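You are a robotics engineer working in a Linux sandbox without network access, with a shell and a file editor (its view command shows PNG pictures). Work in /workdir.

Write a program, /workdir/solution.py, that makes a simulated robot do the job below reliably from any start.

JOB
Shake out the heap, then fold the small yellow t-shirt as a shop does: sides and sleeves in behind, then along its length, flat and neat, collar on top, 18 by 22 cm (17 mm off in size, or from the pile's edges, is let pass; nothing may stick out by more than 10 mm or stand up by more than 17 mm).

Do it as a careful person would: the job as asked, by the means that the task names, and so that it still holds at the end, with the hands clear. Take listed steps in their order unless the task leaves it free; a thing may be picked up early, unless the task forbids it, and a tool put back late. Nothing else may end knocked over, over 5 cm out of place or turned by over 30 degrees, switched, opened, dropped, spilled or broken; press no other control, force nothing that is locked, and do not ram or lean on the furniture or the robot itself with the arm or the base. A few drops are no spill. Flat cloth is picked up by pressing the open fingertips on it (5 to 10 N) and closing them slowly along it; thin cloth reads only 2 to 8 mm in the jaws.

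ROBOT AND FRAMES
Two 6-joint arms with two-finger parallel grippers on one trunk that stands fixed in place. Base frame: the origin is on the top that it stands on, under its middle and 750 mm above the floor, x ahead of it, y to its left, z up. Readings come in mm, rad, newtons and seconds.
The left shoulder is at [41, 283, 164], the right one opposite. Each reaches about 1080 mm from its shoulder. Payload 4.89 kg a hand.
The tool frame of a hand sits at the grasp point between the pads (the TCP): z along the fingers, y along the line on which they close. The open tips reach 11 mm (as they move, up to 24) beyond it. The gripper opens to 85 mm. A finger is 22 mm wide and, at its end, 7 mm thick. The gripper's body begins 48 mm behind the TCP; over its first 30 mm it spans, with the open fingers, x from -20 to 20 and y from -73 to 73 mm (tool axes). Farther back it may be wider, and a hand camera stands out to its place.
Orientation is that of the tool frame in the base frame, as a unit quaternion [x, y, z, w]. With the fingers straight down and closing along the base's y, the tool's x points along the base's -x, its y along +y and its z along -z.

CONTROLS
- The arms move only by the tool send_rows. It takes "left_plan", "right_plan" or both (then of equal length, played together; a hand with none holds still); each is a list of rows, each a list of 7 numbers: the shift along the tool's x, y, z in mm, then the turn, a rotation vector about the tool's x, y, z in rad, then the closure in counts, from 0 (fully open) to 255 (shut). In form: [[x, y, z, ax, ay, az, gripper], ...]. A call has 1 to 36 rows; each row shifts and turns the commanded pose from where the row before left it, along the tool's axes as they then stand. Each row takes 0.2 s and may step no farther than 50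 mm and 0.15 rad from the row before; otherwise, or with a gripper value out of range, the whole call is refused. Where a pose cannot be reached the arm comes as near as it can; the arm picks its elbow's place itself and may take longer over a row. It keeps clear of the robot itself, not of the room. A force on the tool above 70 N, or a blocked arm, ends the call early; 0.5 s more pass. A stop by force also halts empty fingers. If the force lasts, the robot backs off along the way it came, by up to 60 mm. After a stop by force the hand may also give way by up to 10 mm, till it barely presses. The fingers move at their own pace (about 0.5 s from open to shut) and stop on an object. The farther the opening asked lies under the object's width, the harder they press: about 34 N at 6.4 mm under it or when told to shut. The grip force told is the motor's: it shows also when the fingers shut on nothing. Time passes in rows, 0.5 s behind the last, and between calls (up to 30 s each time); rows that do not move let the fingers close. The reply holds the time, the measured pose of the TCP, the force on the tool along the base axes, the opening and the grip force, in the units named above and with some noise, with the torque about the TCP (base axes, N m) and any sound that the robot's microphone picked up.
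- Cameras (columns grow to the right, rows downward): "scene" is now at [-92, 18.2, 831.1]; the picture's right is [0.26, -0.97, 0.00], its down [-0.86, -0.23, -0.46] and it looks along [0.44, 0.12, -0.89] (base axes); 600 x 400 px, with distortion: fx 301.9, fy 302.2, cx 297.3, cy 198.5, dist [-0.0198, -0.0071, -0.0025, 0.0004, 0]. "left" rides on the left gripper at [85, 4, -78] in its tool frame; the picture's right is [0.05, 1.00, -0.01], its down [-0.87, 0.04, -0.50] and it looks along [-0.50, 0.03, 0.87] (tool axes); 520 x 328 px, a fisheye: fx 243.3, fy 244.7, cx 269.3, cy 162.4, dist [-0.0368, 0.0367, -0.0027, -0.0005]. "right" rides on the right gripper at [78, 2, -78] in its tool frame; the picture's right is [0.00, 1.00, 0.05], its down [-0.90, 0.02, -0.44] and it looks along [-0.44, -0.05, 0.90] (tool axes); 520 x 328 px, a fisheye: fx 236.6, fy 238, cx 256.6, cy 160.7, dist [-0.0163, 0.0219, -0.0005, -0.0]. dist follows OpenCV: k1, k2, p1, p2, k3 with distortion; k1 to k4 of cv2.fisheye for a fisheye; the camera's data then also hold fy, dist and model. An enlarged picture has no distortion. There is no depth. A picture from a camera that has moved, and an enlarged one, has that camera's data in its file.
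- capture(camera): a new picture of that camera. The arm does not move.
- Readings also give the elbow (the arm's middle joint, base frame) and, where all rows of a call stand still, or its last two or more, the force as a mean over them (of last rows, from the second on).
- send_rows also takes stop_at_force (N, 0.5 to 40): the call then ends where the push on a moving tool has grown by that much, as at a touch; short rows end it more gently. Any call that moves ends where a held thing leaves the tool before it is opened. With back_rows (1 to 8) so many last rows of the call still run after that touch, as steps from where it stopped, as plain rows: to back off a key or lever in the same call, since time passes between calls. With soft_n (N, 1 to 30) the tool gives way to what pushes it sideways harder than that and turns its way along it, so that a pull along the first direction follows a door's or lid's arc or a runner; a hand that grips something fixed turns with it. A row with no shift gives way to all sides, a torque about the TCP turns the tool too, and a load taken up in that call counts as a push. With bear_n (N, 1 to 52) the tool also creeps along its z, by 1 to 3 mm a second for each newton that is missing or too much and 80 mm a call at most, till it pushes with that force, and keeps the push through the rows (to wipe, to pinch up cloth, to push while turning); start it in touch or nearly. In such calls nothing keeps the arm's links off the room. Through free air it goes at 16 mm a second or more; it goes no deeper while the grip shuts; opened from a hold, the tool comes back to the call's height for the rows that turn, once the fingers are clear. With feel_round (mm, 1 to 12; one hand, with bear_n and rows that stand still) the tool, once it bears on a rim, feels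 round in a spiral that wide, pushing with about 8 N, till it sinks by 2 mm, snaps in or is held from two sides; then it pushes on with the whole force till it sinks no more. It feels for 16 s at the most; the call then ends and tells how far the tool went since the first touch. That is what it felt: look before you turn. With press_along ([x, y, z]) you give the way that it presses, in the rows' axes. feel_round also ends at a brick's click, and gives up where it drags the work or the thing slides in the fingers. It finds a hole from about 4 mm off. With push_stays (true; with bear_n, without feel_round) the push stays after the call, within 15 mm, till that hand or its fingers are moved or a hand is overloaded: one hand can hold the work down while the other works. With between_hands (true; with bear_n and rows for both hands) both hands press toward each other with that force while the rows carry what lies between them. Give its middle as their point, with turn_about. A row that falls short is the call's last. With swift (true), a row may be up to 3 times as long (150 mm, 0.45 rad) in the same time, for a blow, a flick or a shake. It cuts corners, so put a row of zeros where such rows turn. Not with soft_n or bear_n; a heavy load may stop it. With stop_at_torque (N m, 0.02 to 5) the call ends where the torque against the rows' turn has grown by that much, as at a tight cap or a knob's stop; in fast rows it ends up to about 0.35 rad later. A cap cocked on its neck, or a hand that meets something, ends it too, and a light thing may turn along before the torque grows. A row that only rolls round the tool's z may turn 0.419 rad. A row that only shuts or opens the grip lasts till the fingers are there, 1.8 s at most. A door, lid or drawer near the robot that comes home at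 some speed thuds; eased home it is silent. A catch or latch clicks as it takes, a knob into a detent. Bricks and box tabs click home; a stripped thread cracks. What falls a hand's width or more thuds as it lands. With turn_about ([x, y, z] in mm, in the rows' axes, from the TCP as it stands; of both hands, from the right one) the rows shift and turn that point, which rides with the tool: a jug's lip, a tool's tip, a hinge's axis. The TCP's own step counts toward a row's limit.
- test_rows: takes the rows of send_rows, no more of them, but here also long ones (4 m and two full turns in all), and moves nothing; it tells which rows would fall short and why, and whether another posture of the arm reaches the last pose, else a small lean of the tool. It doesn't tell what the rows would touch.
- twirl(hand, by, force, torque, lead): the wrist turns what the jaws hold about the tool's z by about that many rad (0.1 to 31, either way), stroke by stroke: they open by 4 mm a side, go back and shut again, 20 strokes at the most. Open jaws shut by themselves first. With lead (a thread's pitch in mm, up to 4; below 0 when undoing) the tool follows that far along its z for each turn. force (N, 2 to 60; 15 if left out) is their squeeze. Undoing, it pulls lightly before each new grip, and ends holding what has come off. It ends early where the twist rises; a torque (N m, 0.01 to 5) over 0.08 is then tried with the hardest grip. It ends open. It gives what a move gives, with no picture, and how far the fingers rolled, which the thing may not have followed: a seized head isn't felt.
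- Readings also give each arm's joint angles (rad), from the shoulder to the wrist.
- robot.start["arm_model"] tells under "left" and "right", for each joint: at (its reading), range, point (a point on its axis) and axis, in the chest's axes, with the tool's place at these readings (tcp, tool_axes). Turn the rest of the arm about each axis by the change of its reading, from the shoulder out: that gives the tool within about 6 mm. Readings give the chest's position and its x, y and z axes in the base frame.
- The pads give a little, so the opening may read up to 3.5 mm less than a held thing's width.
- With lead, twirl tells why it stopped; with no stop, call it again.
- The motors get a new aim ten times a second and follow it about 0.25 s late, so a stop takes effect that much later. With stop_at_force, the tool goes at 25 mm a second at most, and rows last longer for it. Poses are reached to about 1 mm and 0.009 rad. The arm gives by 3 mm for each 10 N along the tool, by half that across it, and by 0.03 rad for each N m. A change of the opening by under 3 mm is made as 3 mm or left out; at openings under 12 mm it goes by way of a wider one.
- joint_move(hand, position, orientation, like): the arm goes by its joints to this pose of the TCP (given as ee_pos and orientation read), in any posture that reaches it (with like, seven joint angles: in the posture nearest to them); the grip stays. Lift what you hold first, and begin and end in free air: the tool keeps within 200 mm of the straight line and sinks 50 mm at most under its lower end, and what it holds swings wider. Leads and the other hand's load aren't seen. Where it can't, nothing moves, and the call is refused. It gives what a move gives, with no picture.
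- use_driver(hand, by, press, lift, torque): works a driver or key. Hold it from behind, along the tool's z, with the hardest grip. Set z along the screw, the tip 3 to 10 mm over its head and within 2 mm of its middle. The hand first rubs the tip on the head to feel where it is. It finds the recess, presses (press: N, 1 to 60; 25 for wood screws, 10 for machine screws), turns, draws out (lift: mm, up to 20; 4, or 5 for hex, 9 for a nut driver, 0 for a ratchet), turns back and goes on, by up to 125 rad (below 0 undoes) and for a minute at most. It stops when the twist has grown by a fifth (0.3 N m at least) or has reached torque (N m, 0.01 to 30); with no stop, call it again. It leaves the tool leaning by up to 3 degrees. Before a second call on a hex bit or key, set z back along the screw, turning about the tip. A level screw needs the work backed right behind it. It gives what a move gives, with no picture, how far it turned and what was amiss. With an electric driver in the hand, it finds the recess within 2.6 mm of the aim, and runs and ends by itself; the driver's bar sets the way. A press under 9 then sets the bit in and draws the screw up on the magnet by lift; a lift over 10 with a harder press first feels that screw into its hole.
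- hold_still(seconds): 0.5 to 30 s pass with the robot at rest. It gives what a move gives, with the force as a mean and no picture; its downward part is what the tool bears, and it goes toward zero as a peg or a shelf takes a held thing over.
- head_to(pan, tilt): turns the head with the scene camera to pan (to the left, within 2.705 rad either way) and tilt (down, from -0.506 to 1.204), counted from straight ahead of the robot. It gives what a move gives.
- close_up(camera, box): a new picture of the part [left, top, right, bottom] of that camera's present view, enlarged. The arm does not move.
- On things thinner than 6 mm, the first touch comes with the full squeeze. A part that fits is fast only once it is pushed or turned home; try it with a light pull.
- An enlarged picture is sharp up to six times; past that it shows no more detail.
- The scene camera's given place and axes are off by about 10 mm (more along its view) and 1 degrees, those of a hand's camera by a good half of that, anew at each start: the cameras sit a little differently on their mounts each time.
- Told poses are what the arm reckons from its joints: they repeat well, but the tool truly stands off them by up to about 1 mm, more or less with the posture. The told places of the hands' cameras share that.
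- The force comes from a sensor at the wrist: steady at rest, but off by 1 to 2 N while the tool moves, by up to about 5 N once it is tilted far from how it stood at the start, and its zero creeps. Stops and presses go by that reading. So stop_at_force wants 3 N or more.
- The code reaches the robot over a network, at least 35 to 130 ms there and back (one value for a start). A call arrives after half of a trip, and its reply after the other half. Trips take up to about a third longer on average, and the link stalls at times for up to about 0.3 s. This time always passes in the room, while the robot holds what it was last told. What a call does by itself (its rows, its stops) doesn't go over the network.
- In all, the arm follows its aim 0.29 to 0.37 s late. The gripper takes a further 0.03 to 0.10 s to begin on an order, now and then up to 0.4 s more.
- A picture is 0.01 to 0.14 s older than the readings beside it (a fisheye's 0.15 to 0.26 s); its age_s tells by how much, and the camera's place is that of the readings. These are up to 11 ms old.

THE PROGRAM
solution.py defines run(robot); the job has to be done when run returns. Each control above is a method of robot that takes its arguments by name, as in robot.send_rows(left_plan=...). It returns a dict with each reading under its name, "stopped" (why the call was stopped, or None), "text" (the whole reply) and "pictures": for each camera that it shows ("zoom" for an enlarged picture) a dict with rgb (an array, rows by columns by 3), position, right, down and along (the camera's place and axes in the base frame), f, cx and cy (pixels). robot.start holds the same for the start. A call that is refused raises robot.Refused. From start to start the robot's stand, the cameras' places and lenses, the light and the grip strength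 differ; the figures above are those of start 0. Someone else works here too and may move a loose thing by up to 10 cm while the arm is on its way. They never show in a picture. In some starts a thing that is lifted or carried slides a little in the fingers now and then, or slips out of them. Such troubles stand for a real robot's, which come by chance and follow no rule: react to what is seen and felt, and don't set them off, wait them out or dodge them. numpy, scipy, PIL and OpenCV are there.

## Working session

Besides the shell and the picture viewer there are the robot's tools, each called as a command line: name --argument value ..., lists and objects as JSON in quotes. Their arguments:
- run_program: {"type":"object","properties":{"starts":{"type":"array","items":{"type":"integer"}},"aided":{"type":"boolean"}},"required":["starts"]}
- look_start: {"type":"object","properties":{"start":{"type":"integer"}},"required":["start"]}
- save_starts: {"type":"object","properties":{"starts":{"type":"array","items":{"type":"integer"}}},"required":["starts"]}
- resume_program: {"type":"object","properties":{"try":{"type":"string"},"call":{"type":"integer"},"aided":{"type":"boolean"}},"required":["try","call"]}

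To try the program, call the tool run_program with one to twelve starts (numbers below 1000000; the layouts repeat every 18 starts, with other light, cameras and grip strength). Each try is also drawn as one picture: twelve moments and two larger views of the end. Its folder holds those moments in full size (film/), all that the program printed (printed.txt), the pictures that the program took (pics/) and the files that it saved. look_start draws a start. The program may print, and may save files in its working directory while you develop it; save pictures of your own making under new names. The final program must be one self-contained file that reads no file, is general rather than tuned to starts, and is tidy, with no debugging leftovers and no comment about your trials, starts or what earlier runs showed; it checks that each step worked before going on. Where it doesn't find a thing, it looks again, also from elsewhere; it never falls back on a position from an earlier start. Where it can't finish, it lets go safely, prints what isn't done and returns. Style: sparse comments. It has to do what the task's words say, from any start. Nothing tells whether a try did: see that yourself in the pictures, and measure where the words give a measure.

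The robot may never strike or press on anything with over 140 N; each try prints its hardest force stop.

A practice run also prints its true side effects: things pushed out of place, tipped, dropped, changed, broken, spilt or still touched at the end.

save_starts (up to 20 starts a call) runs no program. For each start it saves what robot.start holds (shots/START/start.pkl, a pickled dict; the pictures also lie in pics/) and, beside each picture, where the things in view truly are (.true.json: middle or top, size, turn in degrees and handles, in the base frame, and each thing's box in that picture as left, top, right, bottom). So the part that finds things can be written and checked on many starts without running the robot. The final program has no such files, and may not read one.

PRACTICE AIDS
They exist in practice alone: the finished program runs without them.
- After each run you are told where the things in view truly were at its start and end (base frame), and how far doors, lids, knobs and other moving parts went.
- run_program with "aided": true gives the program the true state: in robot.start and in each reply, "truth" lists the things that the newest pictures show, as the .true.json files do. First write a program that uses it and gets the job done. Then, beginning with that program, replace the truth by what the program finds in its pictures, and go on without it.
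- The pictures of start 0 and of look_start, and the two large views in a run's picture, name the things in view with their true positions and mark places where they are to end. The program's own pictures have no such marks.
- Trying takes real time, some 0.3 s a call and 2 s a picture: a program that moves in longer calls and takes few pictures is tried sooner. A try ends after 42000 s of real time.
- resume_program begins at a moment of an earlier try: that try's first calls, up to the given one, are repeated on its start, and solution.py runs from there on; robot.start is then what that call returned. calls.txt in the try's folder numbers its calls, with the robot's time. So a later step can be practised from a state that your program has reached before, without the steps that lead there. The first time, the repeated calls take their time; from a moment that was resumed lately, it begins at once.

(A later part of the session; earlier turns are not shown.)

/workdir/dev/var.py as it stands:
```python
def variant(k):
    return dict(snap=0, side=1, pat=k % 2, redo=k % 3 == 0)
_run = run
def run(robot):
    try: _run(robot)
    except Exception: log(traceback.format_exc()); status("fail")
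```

View /workdir/m1.png

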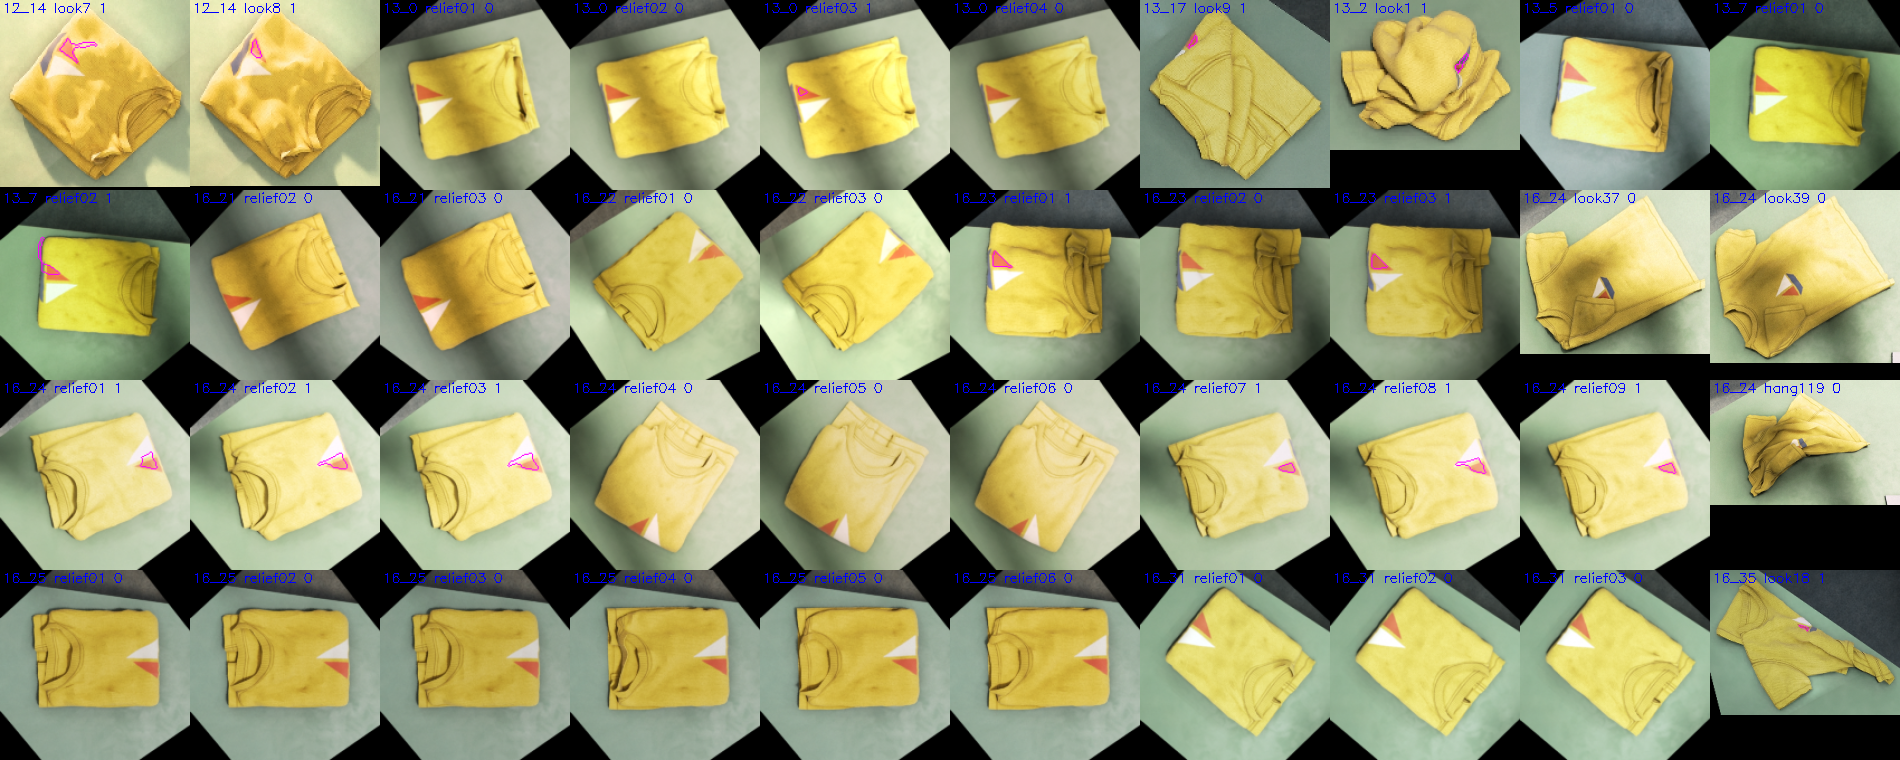

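```bash
cd /workdir && wc -l dev/a_core.py dev/b_shirt.py dev/c_bench.py dev/d_job.py dev/var.py dev/dbg.py dev/draw.py && cat dev/a_core.py
```

```text
  437 dev/a_core.py
  221 dev/b_shirt.py
  336 dev/c_bench.py
  622 dev/d_job.py
    6 dev/var.py
   60 dev/dbg.py
   20 dev/draw.py
 1702 total
"""Shakes a heaped t-shirt out and folds it as a shop does."""
import contextlib
import itertools

import cv2
import numpy as np
from scipy import ndimage
from scipy.optimize import least_squares
from scipy.spatial import cKDTree
from scipy.spatial.transform import Rotation as Rot

HANDS = ("left", "right")
OTHER = {"left": "right", "right": "left"}
SIDE = {"left": 1.0, "right": -1.0}
ROW_TIME = 0.2
MOST_ROWS = 36
FULL_OPENING = 85.0
TIP = 24.0
UP = np.array([0.0, 0.0, 1.0])


class Setback(Exception):
    """A step did not work; the shirt is put down and looked at again."""


def unit(v):
    v = np.asarray(v, float)
    return v / max(np.linalg.norm(v), 1e-9)


def norm(v):
    return np.linalg.norm(v, axis=-1)


def perp(v):
    return np.array([-v[1], v[0]])


def heading(angle):
    return np.array([np.cos(angle), np.sin(angle)])


def angle_of(v):
    return float(np.arctan2(v[1], v[0]))


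def wrap(angle, period=2 * np.pi):
    return (angle + period / 2) % period - period / 2


def at(xy, z):
    return np.array([xy[0], xy[1], z], float)


def spaced(polygon, step):
    """Points at even steps round a closed polygon."""
    ring = np.vstack([polygon, polygon[:1]])
    run = np.r_[0, np.cumsum(norm(np.diff(ring, axis=0)))]
    marks = np.linspace(0, run[-1], max(int(run[-1] / step), 8), endpoint=False)
    return np.stack([np.interp(marks, run, column) for column in ring.T], 1)


# ---------------------------------------------------------------- arms

YAW, LEAN, OPENING, SECONDS = 3, slice(4, 6), 6, 7
MAST = np.linspace([10.0, 0.0, 0.0], [-40.0, 0.0, 850.0], 18)
MAST_RADII = np.full(len(MAST), 38.0)
CLEARANCE = 15.0


def pose(xy, z, yaw, lean=(0.0, 0.0), opening=0.0, seconds=0.0):
    """Fingertips at (xy, z), closing at right angles to `yaw`.

    `lean` (rad) points the fingers that way from straight down; `seconds` is the least time to get there.
    """
    return np.array([xy[0], xy[1], z, yaw, lean[0], lean[1], opening, seconds], float)


def moved(old, by=(0.0, 0.0), up=0.0, opening=None, seconds=0.0):
    return pose(old[:2] + by, old[2] + up, old[YAW], old[LEAN], old[OPENING] if opening is None else opening, seconds)


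def tool_frames(poses):
    """TCP places and turns of an array of poses."""
    swing = Rot.from_rotvec(np.stack([poses[:, 5], -poses[:, 4], np.zeros(len(poses))], 1))
    turns = swing * Rot.from_rotvec(poses[:, YAW, None] * UP) * Rot.from_quat([0, 1, 0, 0])
    return poses[:, :3] - turns.apply(TIP * UP), turns


class Arm:
    """Joint angles and a hull of spheres for the elbow-up posture."""

    UPPER, FORE, ASIDE, WRIST, HAND = 425.0, 392.0, 134.0, 100.0, 242.0
    BEND = (0.35, 2.8)
    HAND_SPHERES = np.array([(0, 0, -265, 46), (0, 0, -210, 44), (0, 0, -160, 42), (0, 0, -110, 42),
                             (0, 42, -65, 26), (0, -42, -65, 26), (0, 0, -25, 28), (0, 0, 8, 18),
                             (82, 0, -88, 28), (58, 0, -112, 20)], float)

    def __init__(self, hand, model, chest):
        self.side = SIDE[hand]
        self.base = np.array(model["point"][0]) + chest
        self.range = np.array(model["range"])[[0, 1, 3, 6]]
        self.range[2] = self.BEND

    def bearing(self, xy):
        reach = np.asarray(xy)[..., :2] - self.base[:2]
        aside = np.arcsin(np.minimum(self.ASIDE / norm(reach), 1))
        return np.arctan2(reach[..., 1], reach[..., 0]) + self.side * aside

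    def posture(self, poses):
        """Gives the least room (rad) to any joint's end, and the spheres' middles and radii."""
        tcp, turns = tool_frames(poses)
        axes = turns.as_matrix()
        wrist = tcp - self.HAND * axes[:, :, 2]
        bearing = self.bearing(wrist)
        out = np.stack([np.cos(bearing), np.sin(bearing), 0 * bearing], 1)
        across = np.cross(UP, out)
        link = np.cross(axes[:, :, 2], across)
        square = norm(link)
        link /= square[:, None]
        knuckle = wrist - self.WRIST * link
        r, h = ((knuckle - self.base) * out).sum(1), knuckle[:, 2] - self.base[2]
        bend = np.arccos(np.clip((r * r + h * h - self.UPPER ** 2 - self.FORE ** 2) / (2 * self.UPPER * self.FORE), -1, 1))
        lift = np.arctan2(r, h) - np.arctan2(self.FORE * np.sin(bend), self.UPPER + self.FORE * np.cos(bend))
        roll = np.arctan2((np.cross(axes[:, :, 2], link) * axes[:, :, 0]).sum(1), -(link * axes[:, :, 0]).sum(1))
        roll = poses[:, YAW] - bearing + wrap(roll - poses[:, YAW] + bearing)
        angles = np.stack([bearing, lift, bend, roll], 1)
        room = min((angles - self.range[:, 0]).min(), (self.range[:, 1] - angles).min(),
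                   square.min() - 0.4, (r.min() - 60) / 300)

        inward = -self.side * across
        shoulder = self.base + self.ASIDE * inward
        elbow = shoulder + self.UPPER * (np.sin(lift)[:, None] * out + np.cos(lift)[:, None] * UP)
        links = [(self.base + 0 * inward, shoulder + 15 * inward, 3, 74), (shoulder, elbow, 8, 64),
                 (elbow + 15 * inward, elbow - self.ASIDE * inward, 3, 74),
                 (elbow - self.ASIDE * inward, knuckle - self.ASIDE * inward, 8, 48),
                 (knuckle - self.ASIDE * inward, knuckle, 3, 48), (knuckle - 20 * link, wrist, 3, 46)]
        middles = [a + s * (b - a) for a, b, count, _ in links for s in np.linspace(0, 1, count)]
        middles += [tcp + axes @ sphere[:3] for sphere in self.HAND_SPHERES]
        radii = [radius for _, _, count, radius in links for _ in range(count)] + list(self.HAND_SPHERES[:, 3])
        return room, np.stack(middles, 1), np.array(radii)


def gap(middles_a, radii_a, middles_b, radii_b):
    squares = ((middles_a ** 2).sum(-1)[:, :, None] + (middles_b ** 2).sum(-1)[:, None]
               - 2 * middles_a @ middles_b.transpose(0, 2, 1))
    return (np.sqrt(np.maximum(squares.min(0), 0)) - radii_a[:, None] - radii_b).min() - CLEARANCE


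class Rig:
    """Moves the hands along ways: for each hand, an equally long list of poses."""

    def __init__(self, robot):
        self.robot = robot
        self.reading = robot.start
        chest = np.array(robot.start["chest position"])
        self.arm = {h: Arm(h, robot.start["arm_model"][h], chest) for h in HANDS}
        self.pose = {h: self.measured(h) for h in HANDS}

    def measured(self, hand):
        turn = Rot.from_quat(self.reading[hand + "_orientation"])
        along = turn.apply(UP)
        tip = self.reading[hand + "_ee_pos"] + TIP * along
        lean = unit(along[:2]) * np.arccos(np.clip(-along[2], -1, 1))
        yaw = angle_of((Rot.from_rotvec([-lean[1], lean[0], 0]) * turn).apply([-1, 0, 0]))
        joints = self.reading[hand + "_joint angles"]
        wound = SIDE[hand] * (joints[6] - joints[0])
        return pose(tip, tip[2], wound + wrap(yaw - wound), lean, min(self.width(hand), FULL_OPENING))

    def force(self, hand):
        return np.array(self.reading[hand + "_ft_force"], float)

    def clock(self):
        return self.reading["clock"] - self.robot.start["clock"]

    def width(self, hand):
        return self.reading[hand + "_width"]

    def hull(self, hand, keys):
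        """The room that one arm has on its way through these poses, and its spheres on that way."""
        steps = np.linspace(0, len(keys) - 1, 3 * len(keys) - 2)[1:]
        poses = np.stack([np.interp(steps, np.arange(len(keys)), column) for column in np.transpose(keys)], 1)
        joint_room, middles, radii = self.arm[hand].posture(poses)
        n = len(Arm.HAND_SPHERES)
        room = 300 * (joint_room - 0.05)
        if room > 0:
            room = min(room, gap(middles, radii, MAST[None], MAST_RADII),
                       gap(middles[:, -n:], radii[-n:], middles[:, :11], radii[:11] - 12))
        return room, middles, radii

    def room(self, ways, start=None):
        """How far (about mm) the ways keep from joint ends and from the robot itself; under 0 they can't be gone."""
        start = {**self.pose, **(start or {})}
        count = len(next(iter(ways.values())))
        spheres, least = [], np.inf
        for h in HANDS:
            room, *hull = self.hull(h, [start[h], *ways.get(h, [start[h]] * count)])
            if room < 0:
                return room
            spheres, least = spheres + hull, min(least, room)
        return min(least, gap(*spheres))

    def rows(self, hand, poses):
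        poses = np.array([self.pose[hand], *poses])
        tcp, turns = tool_frames(poses)
        back = turns[:-1].inv()
        closure = np.clip(np.round(255 * (1 - poses[1:, OPENING] / FULL_OPENING)), 0, 255)
        return np.column_stack([back.apply(np.diff(tcp, axis=0)), (back * turns[1:]).as_rotvec(), closure]).tolist()

    def play(self, paths, **options):
        """Sends one pose a row; tells why the call was stopped, if it was."""
        for first in range(0, len(next(iter(paths.values()))), MOST_ROWS):
            part = {h: path[first:first + MOST_ROWS] for h, path in paths.items()}
            try:
                self.reading = self.robot.send_rows(**{h + "_plan": self.rows(h, p) for h, p in part.items()}, **options)
            except self.robot.Refused as refusal:
                return f"the move was refused: {refusal}"
            stopped = self.reading["stopped"]
            for h, poses in part.items():
                aim, got = moved(poses[-1]), self.measured(h)
                astray = norm(got[:3] - aim[:3]) > 12 or abs(wrap(got[YAW] - aim[YAW])) > 0.1
                if astray and "bear_n" not in options:
                    stopped = stopped or "a hand fell short of its aim"
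                self.pose[h] = aim
            if stopped or "bear_n" in options:
                for h in part:
                    self.pose[h] = moved(self.measured(h), opening=self.pose[h][OPENING])
            if stopped:
                return stopped
        return None

    def go(self, ways, speed=240.0, spin=1.8, ramp=0.3, **options):
        """Spreads the ways over rows, easing in and out."""
        keys = {h: np.array([self.pose[h], *way]) for h, way in ways.items()}
        spans = 1e-3
        for k in keys.values():
            d = np.diff(k, axis=0)
            for seconds in (norm(d[:, :3]) / speed, norm(d[:, 3:6]) / spin, k[1:, SECONDS]):
                spans = np.maximum(spans, seconds)
        marks = np.r_[0, np.cumsum(spans)]
        count = int(np.ceil((marks[-1] + min(ramp, marks[-1])) / ROW_TIME - 1e-6))
        middle = (np.arange(count) + 0.5) * ROW_TIME
        pace = np.minimum(1, np.minimum(middle, middle[::-1]) / max(ramp, 1e-3))
        times = np.cumsum(pace) / pace.sum() * marks[-1]
        paths = {h: np.stack([np.interp(times, marks, column) for column in k.T], 1) for h, k in keys.items()}
        rows = np.vstack([self.rows(h, path) for h, path in paths.items()])
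        if norm(rows[:, :3]).max() > 49.5 or norm(rows[:, 3:6]).max() > 0.148:
            options["swift"] = True
        stopped = self.play(paths, **options)
        if stopped and not ("stop_at_force" in options and "force" in stopped):
            raise Setback(stopped)
        return stopped


# ---------------------------------------------------------------- pictures

def project(pic, points):
    d = np.asarray(points, float) - pic["position"]
    depth = np.maximum(d @ pic["along"], 1e-6)
    a, b = d @ pic["right"] / depth, d @ pic["down"] / depth
    k = pic.get("dist")
    if k is not None and pic.get("model") == "fisheye":
        r = np.hypot(a, b) + 1e-12
        t = np.arctan(r)
        gain = t * (1 + k[0] * t ** 2 + k[1] * t ** 4 + k[2] * t ** 6 + k[3] * t ** 8) / r
        a, b = a * gain, b * gain
    elif k is not None:
        r2 = np.minimum(a * a + b * b, 3.0)
        gain = 1 + k[0] * r2 + k[1] * r2 ** 2 + k[4] * r2 ** 3
        a, b = (a * gain + 2 * k[2] * a * b + k[3] * (r2 + 2 * a * a),
                b * gain + k[2] * (r2 + 2 * b * b) + 2 * k[3] * a * b)
    return np.stack([pic["f"] * a + pic["cx"], pic.get("fy", pic["f"]) * b + pic["cy"]], -1)


def box_round(pic, points, margin):
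    uv = project(pic, points).reshape(-1, 2)
    height, width = pic["rgb"].shape[:2]
    low = np.clip(uv.min(0) - margin, 0, (width - 20, height - 20))
    high = np.clip(uv.max(0) + margin, low + 20, (width, height))
    return [int(v) for v in (*low, *high)]


class Grid:
    """A map of the table seen from above: x grows upward, y to the left."""

    def __init__(self, cell, x=(-250.0, 900.0), y=(-700.0, 700.0)):
        self.cell = cell
        self.corner = np.array([x[1], y[1]])
        self.xy = np.stack(np.meshgrid(np.arange(x[1], x[0], -cell), np.arange(y[1], y[0], -cell),
                                       indexing="ij"), -1)
        self.shape = self.xy.shape[:2]

    def pixel(self, xy):
        return ((self.corner - np.asarray(xy)[..., :2]) / self.cell)[..., ::-1]

    def place(self, pixels):
        return self.corner - np.asarray(pixels, float)[..., ::-1] * self.cell

    def view(self, pic, z):
        uv = project(pic, np.dstack([self.xy, np.full(self.shape, z)])).astype(np.float32)
        return cv2.remap(np.ascontiguousarray(pic["rgb"]), uv[..., 0], uv[..., 1], cv2.INTER_LINEAR)

    def sample(self, field, xy):
        uv = self.pixel(xy)
        flat = uv.reshape(-1, 2)
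        return ndimage.map_coordinates(field, [flat[:, 1], flat[:, 0]], order=1, mode="nearest").reshape(uv.shape[:-1])

    def fill(self, polygon):
        mask = np.zeros(self.shape, np.uint8)
        cv2.fillPoly(mask, [np.round(self.pixel(polygon) * 16).astype(np.int32)], 1, shift=4)
        return mask > 0

    def depth(self, mask):
        """Distance to the mask's edge in mm, negative outside."""
        inside = cv2.distanceTransform(mask.astype(np.uint8), cv2.DIST_L2, 5)
        outside = cv2.distanceTransform((~mask).astype(np.uint8), cv2.DIST_L2, 5)
        return np.where(mask, inside - 0.5, 0.5 - outside) * self.cell

    def outline(self, mask):
        contours, _ = cv2.findContours(mask.astype(np.uint8), cv2.RETR_EXTERNAL, cv2.CHAIN_APPROX_NONE)
        return self.place(max(contours, key=cv2.contourArea)[:, 0])


def channels(rgb, blur):
    return cv2.split(cv2.GaussianBlur(rgb.astype(np.float32), (0, 0), blur) + 6)


def yellowness(rgb, blur=0.7):
    r, _, b = (c + 60 * np.clip((c - 206) / 55, 0, 1) ** 3 for c in channels(rgb, blur))  # undoes the glare
    return (r - b) / (r + b)


def greenness(rgb, blur=1.5):
    r, g, b = channels(rgb, blur)
    return (2 * g - r - b) / (2 * g + r + b)


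def disc(radius):
    return cv2.getStructuringElement(cv2.MORPH_ELLIPSE, (2 * int(radius) + 1,) * 2)


def opened(mask, radius):
    return cv2.morphologyEx(mask.astype(np.uint8), cv2.MORPH_OPEN, disc(radius)) > 0


def closed(mask, radius):
    return cv2.morphologyEx(mask.astype(np.uint8), cv2.MORPH_CLOSE, disc(radius)) > 0


def main_blob(mask, within):
    """The connected part of the mask that covers most of `within`."""
    labels, count = ndimage.label(mask)
    sizes = np.bincount(labels[within], minlength=count + 1)
    sizes[0] = 0
    return (labels == sizes.argmax()) & (sizes.max() > 0)


def find_table(pic, z):
    """The table top as a convex polygon, and its yellowness."""
    grid = Grid(4.0)
    rgb = grid.view(pic, z)
    green, yellow, seen = greenness(rgb), yellowness(rgb), rgb.any(2)
    reach = norm(grid.xy)
    near = seen & (reach > 90) & (reach < 260)
    tone = np.median(yellow[near])
    cloth = yellow > tone + 0.16
    level = np.median(green[near & ~cloth])
    floor = np.percentile(green[seen & ~cloth & (grid.xy[..., 0] > 300)], 20)
    top = (green > floor + 0.55 * (level - floor)) & seen & (yellow > tone - 0.1)
    top = main_blob(opened(closed(opened(top | cloth, 2), 2), 9), near)
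    return cv2.convexHull(grid.outline(top).astype(np.float32))[:, 0].astype(float), tone


def local_mean(values, mask, sigma):
    weight = cv2.GaussianBlur(mask.astype(np.float32), (0, 0), sigma)
    total = cv2.GaussianBlur((values * mask).astype(np.float32), (0, 0), sigma)
    return (total + 1e-3 * values[mask].mean()) / (weight + 1e-3)


def find_cloth(rgb, tone, within):
    """The yellow thing that covers most of `within`, its edge set halfway between cloth and table."""
    yellow = yellowness(rgb)
    r, g, b = channels(rgb, 0.5)
    least = tone + np.interp(r, (232, 250), (0.16, 0.1))
    rough = main_blob(closed(opened((yellow > least) & (r > 30), 1), 2), within)
    core = cv2.erode(rough.astype(np.uint8), disc(2)) > 0
    if core.sum() < 50:
        return np.zeros_like(rough)
    near = cv2.dilate(rough.astype(np.uint8), disc(3)) > 0
    bare = ~near & (np.abs(yellow - tone) < 0.16) & rgb.any(2)
    excess = r - b * local_mean(r / b, bare, 6)
    fine = core | (near & (excess > 0.5 * local_mean(excess, core, 3)))
    cloth = ndimage.binary_fill_holes(main_blob(opened(fine, 1), core))
    bays = opened(ndimage.binary_fill_holes(closed(cloth, 22)) & ~cloth & within, 2)
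    blue = opened(bays & (b > 1.05 * g), 1)
    return ndimage.binary_fill_holes(closed(cloth | main_blob(bays, blue), 3)) if blue.sum() > 20 else cloth


def find_print(rgb, cloth, least):
    """The pixels of the chest print: a patch within the cloth that is not yellow."""
    inner = cv2.erode(cloth.astype(np.uint8), disc(2)) > 0
    if not inner.any():
        return inner
    r, g, b = channels(rgb, 0.7)
    blue, red = np.log(b / g), np.log(r / g)
    blue, red = blue - np.median(blue[inner]), red - np.median(red[inner])
    patch = opened(inner & ((blue > 0.55) | ((red > 0.3) & (blue > 0.2))), 1)
    patch = main_blob(closed(patch, 4), inner)
    coloured = patch & (((red > 0.3) & (blue > 0.2)) | (b > 1.05 * g))
    return patch & (coloured.sum() >= least)


def fingertip_offset(pic, tcp, turn):
    """By how many pixels the shut fingertips show off the place where they should."""
    def block(x, y, z):
        corners = [(i * x, j * y, k) for i in (-1, 1) for j in (-1, 1) for k in z]
        return cv2.convexHull(np.round((project(pic, tcp + turn.apply(corners)) - tip + half) * 16).astype(np.int32))

    tip = project(pic, tcp + turn.apply(TIP * UP))
    scale = pic["f"] / norm(tcp - pic["position"])
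    half = int(32 * scale)
    pads, backs = np.zeros((2, 2 * half + 1, 2 * half + 1), np.uint8)
    cv2.fillConvexPoly(pads, block(11, 6.5, (-14, TIP)), 1, shift=4)
    cv2.fillConvexPoly(backs, block(7.5, 13, (-40, 19.5)), 1, shift=4)
    shape = pads | backs
    rim = cv2.dilate(shape, disc(6 * scale)) - shape
    pattern = (shape / shape.sum() - rim / rim.sum()).astype(np.float32)
    green = greenness(pic["rgb"], 0.8)
    r, g, b = channels(pic["rgb"], 0.8)
    v, u = np.indices(green.shape)
    around = np.hypot(u - tip[0], v - tip[1]) < 70 * scale
    table = np.percentile(green[around], 70)
    steel = np.percentile(green[around], 8)
    grey = np.clip((table - green) / (table - steel), 0, 1).astype(np.float32)
    match = np.where(around, cv2.filter2D(grey, -1, pattern), -1)
    row, column = np.unravel_index(match.argmax(), match.shape)
    return np.array([column, row]) - tip, match.max()
```

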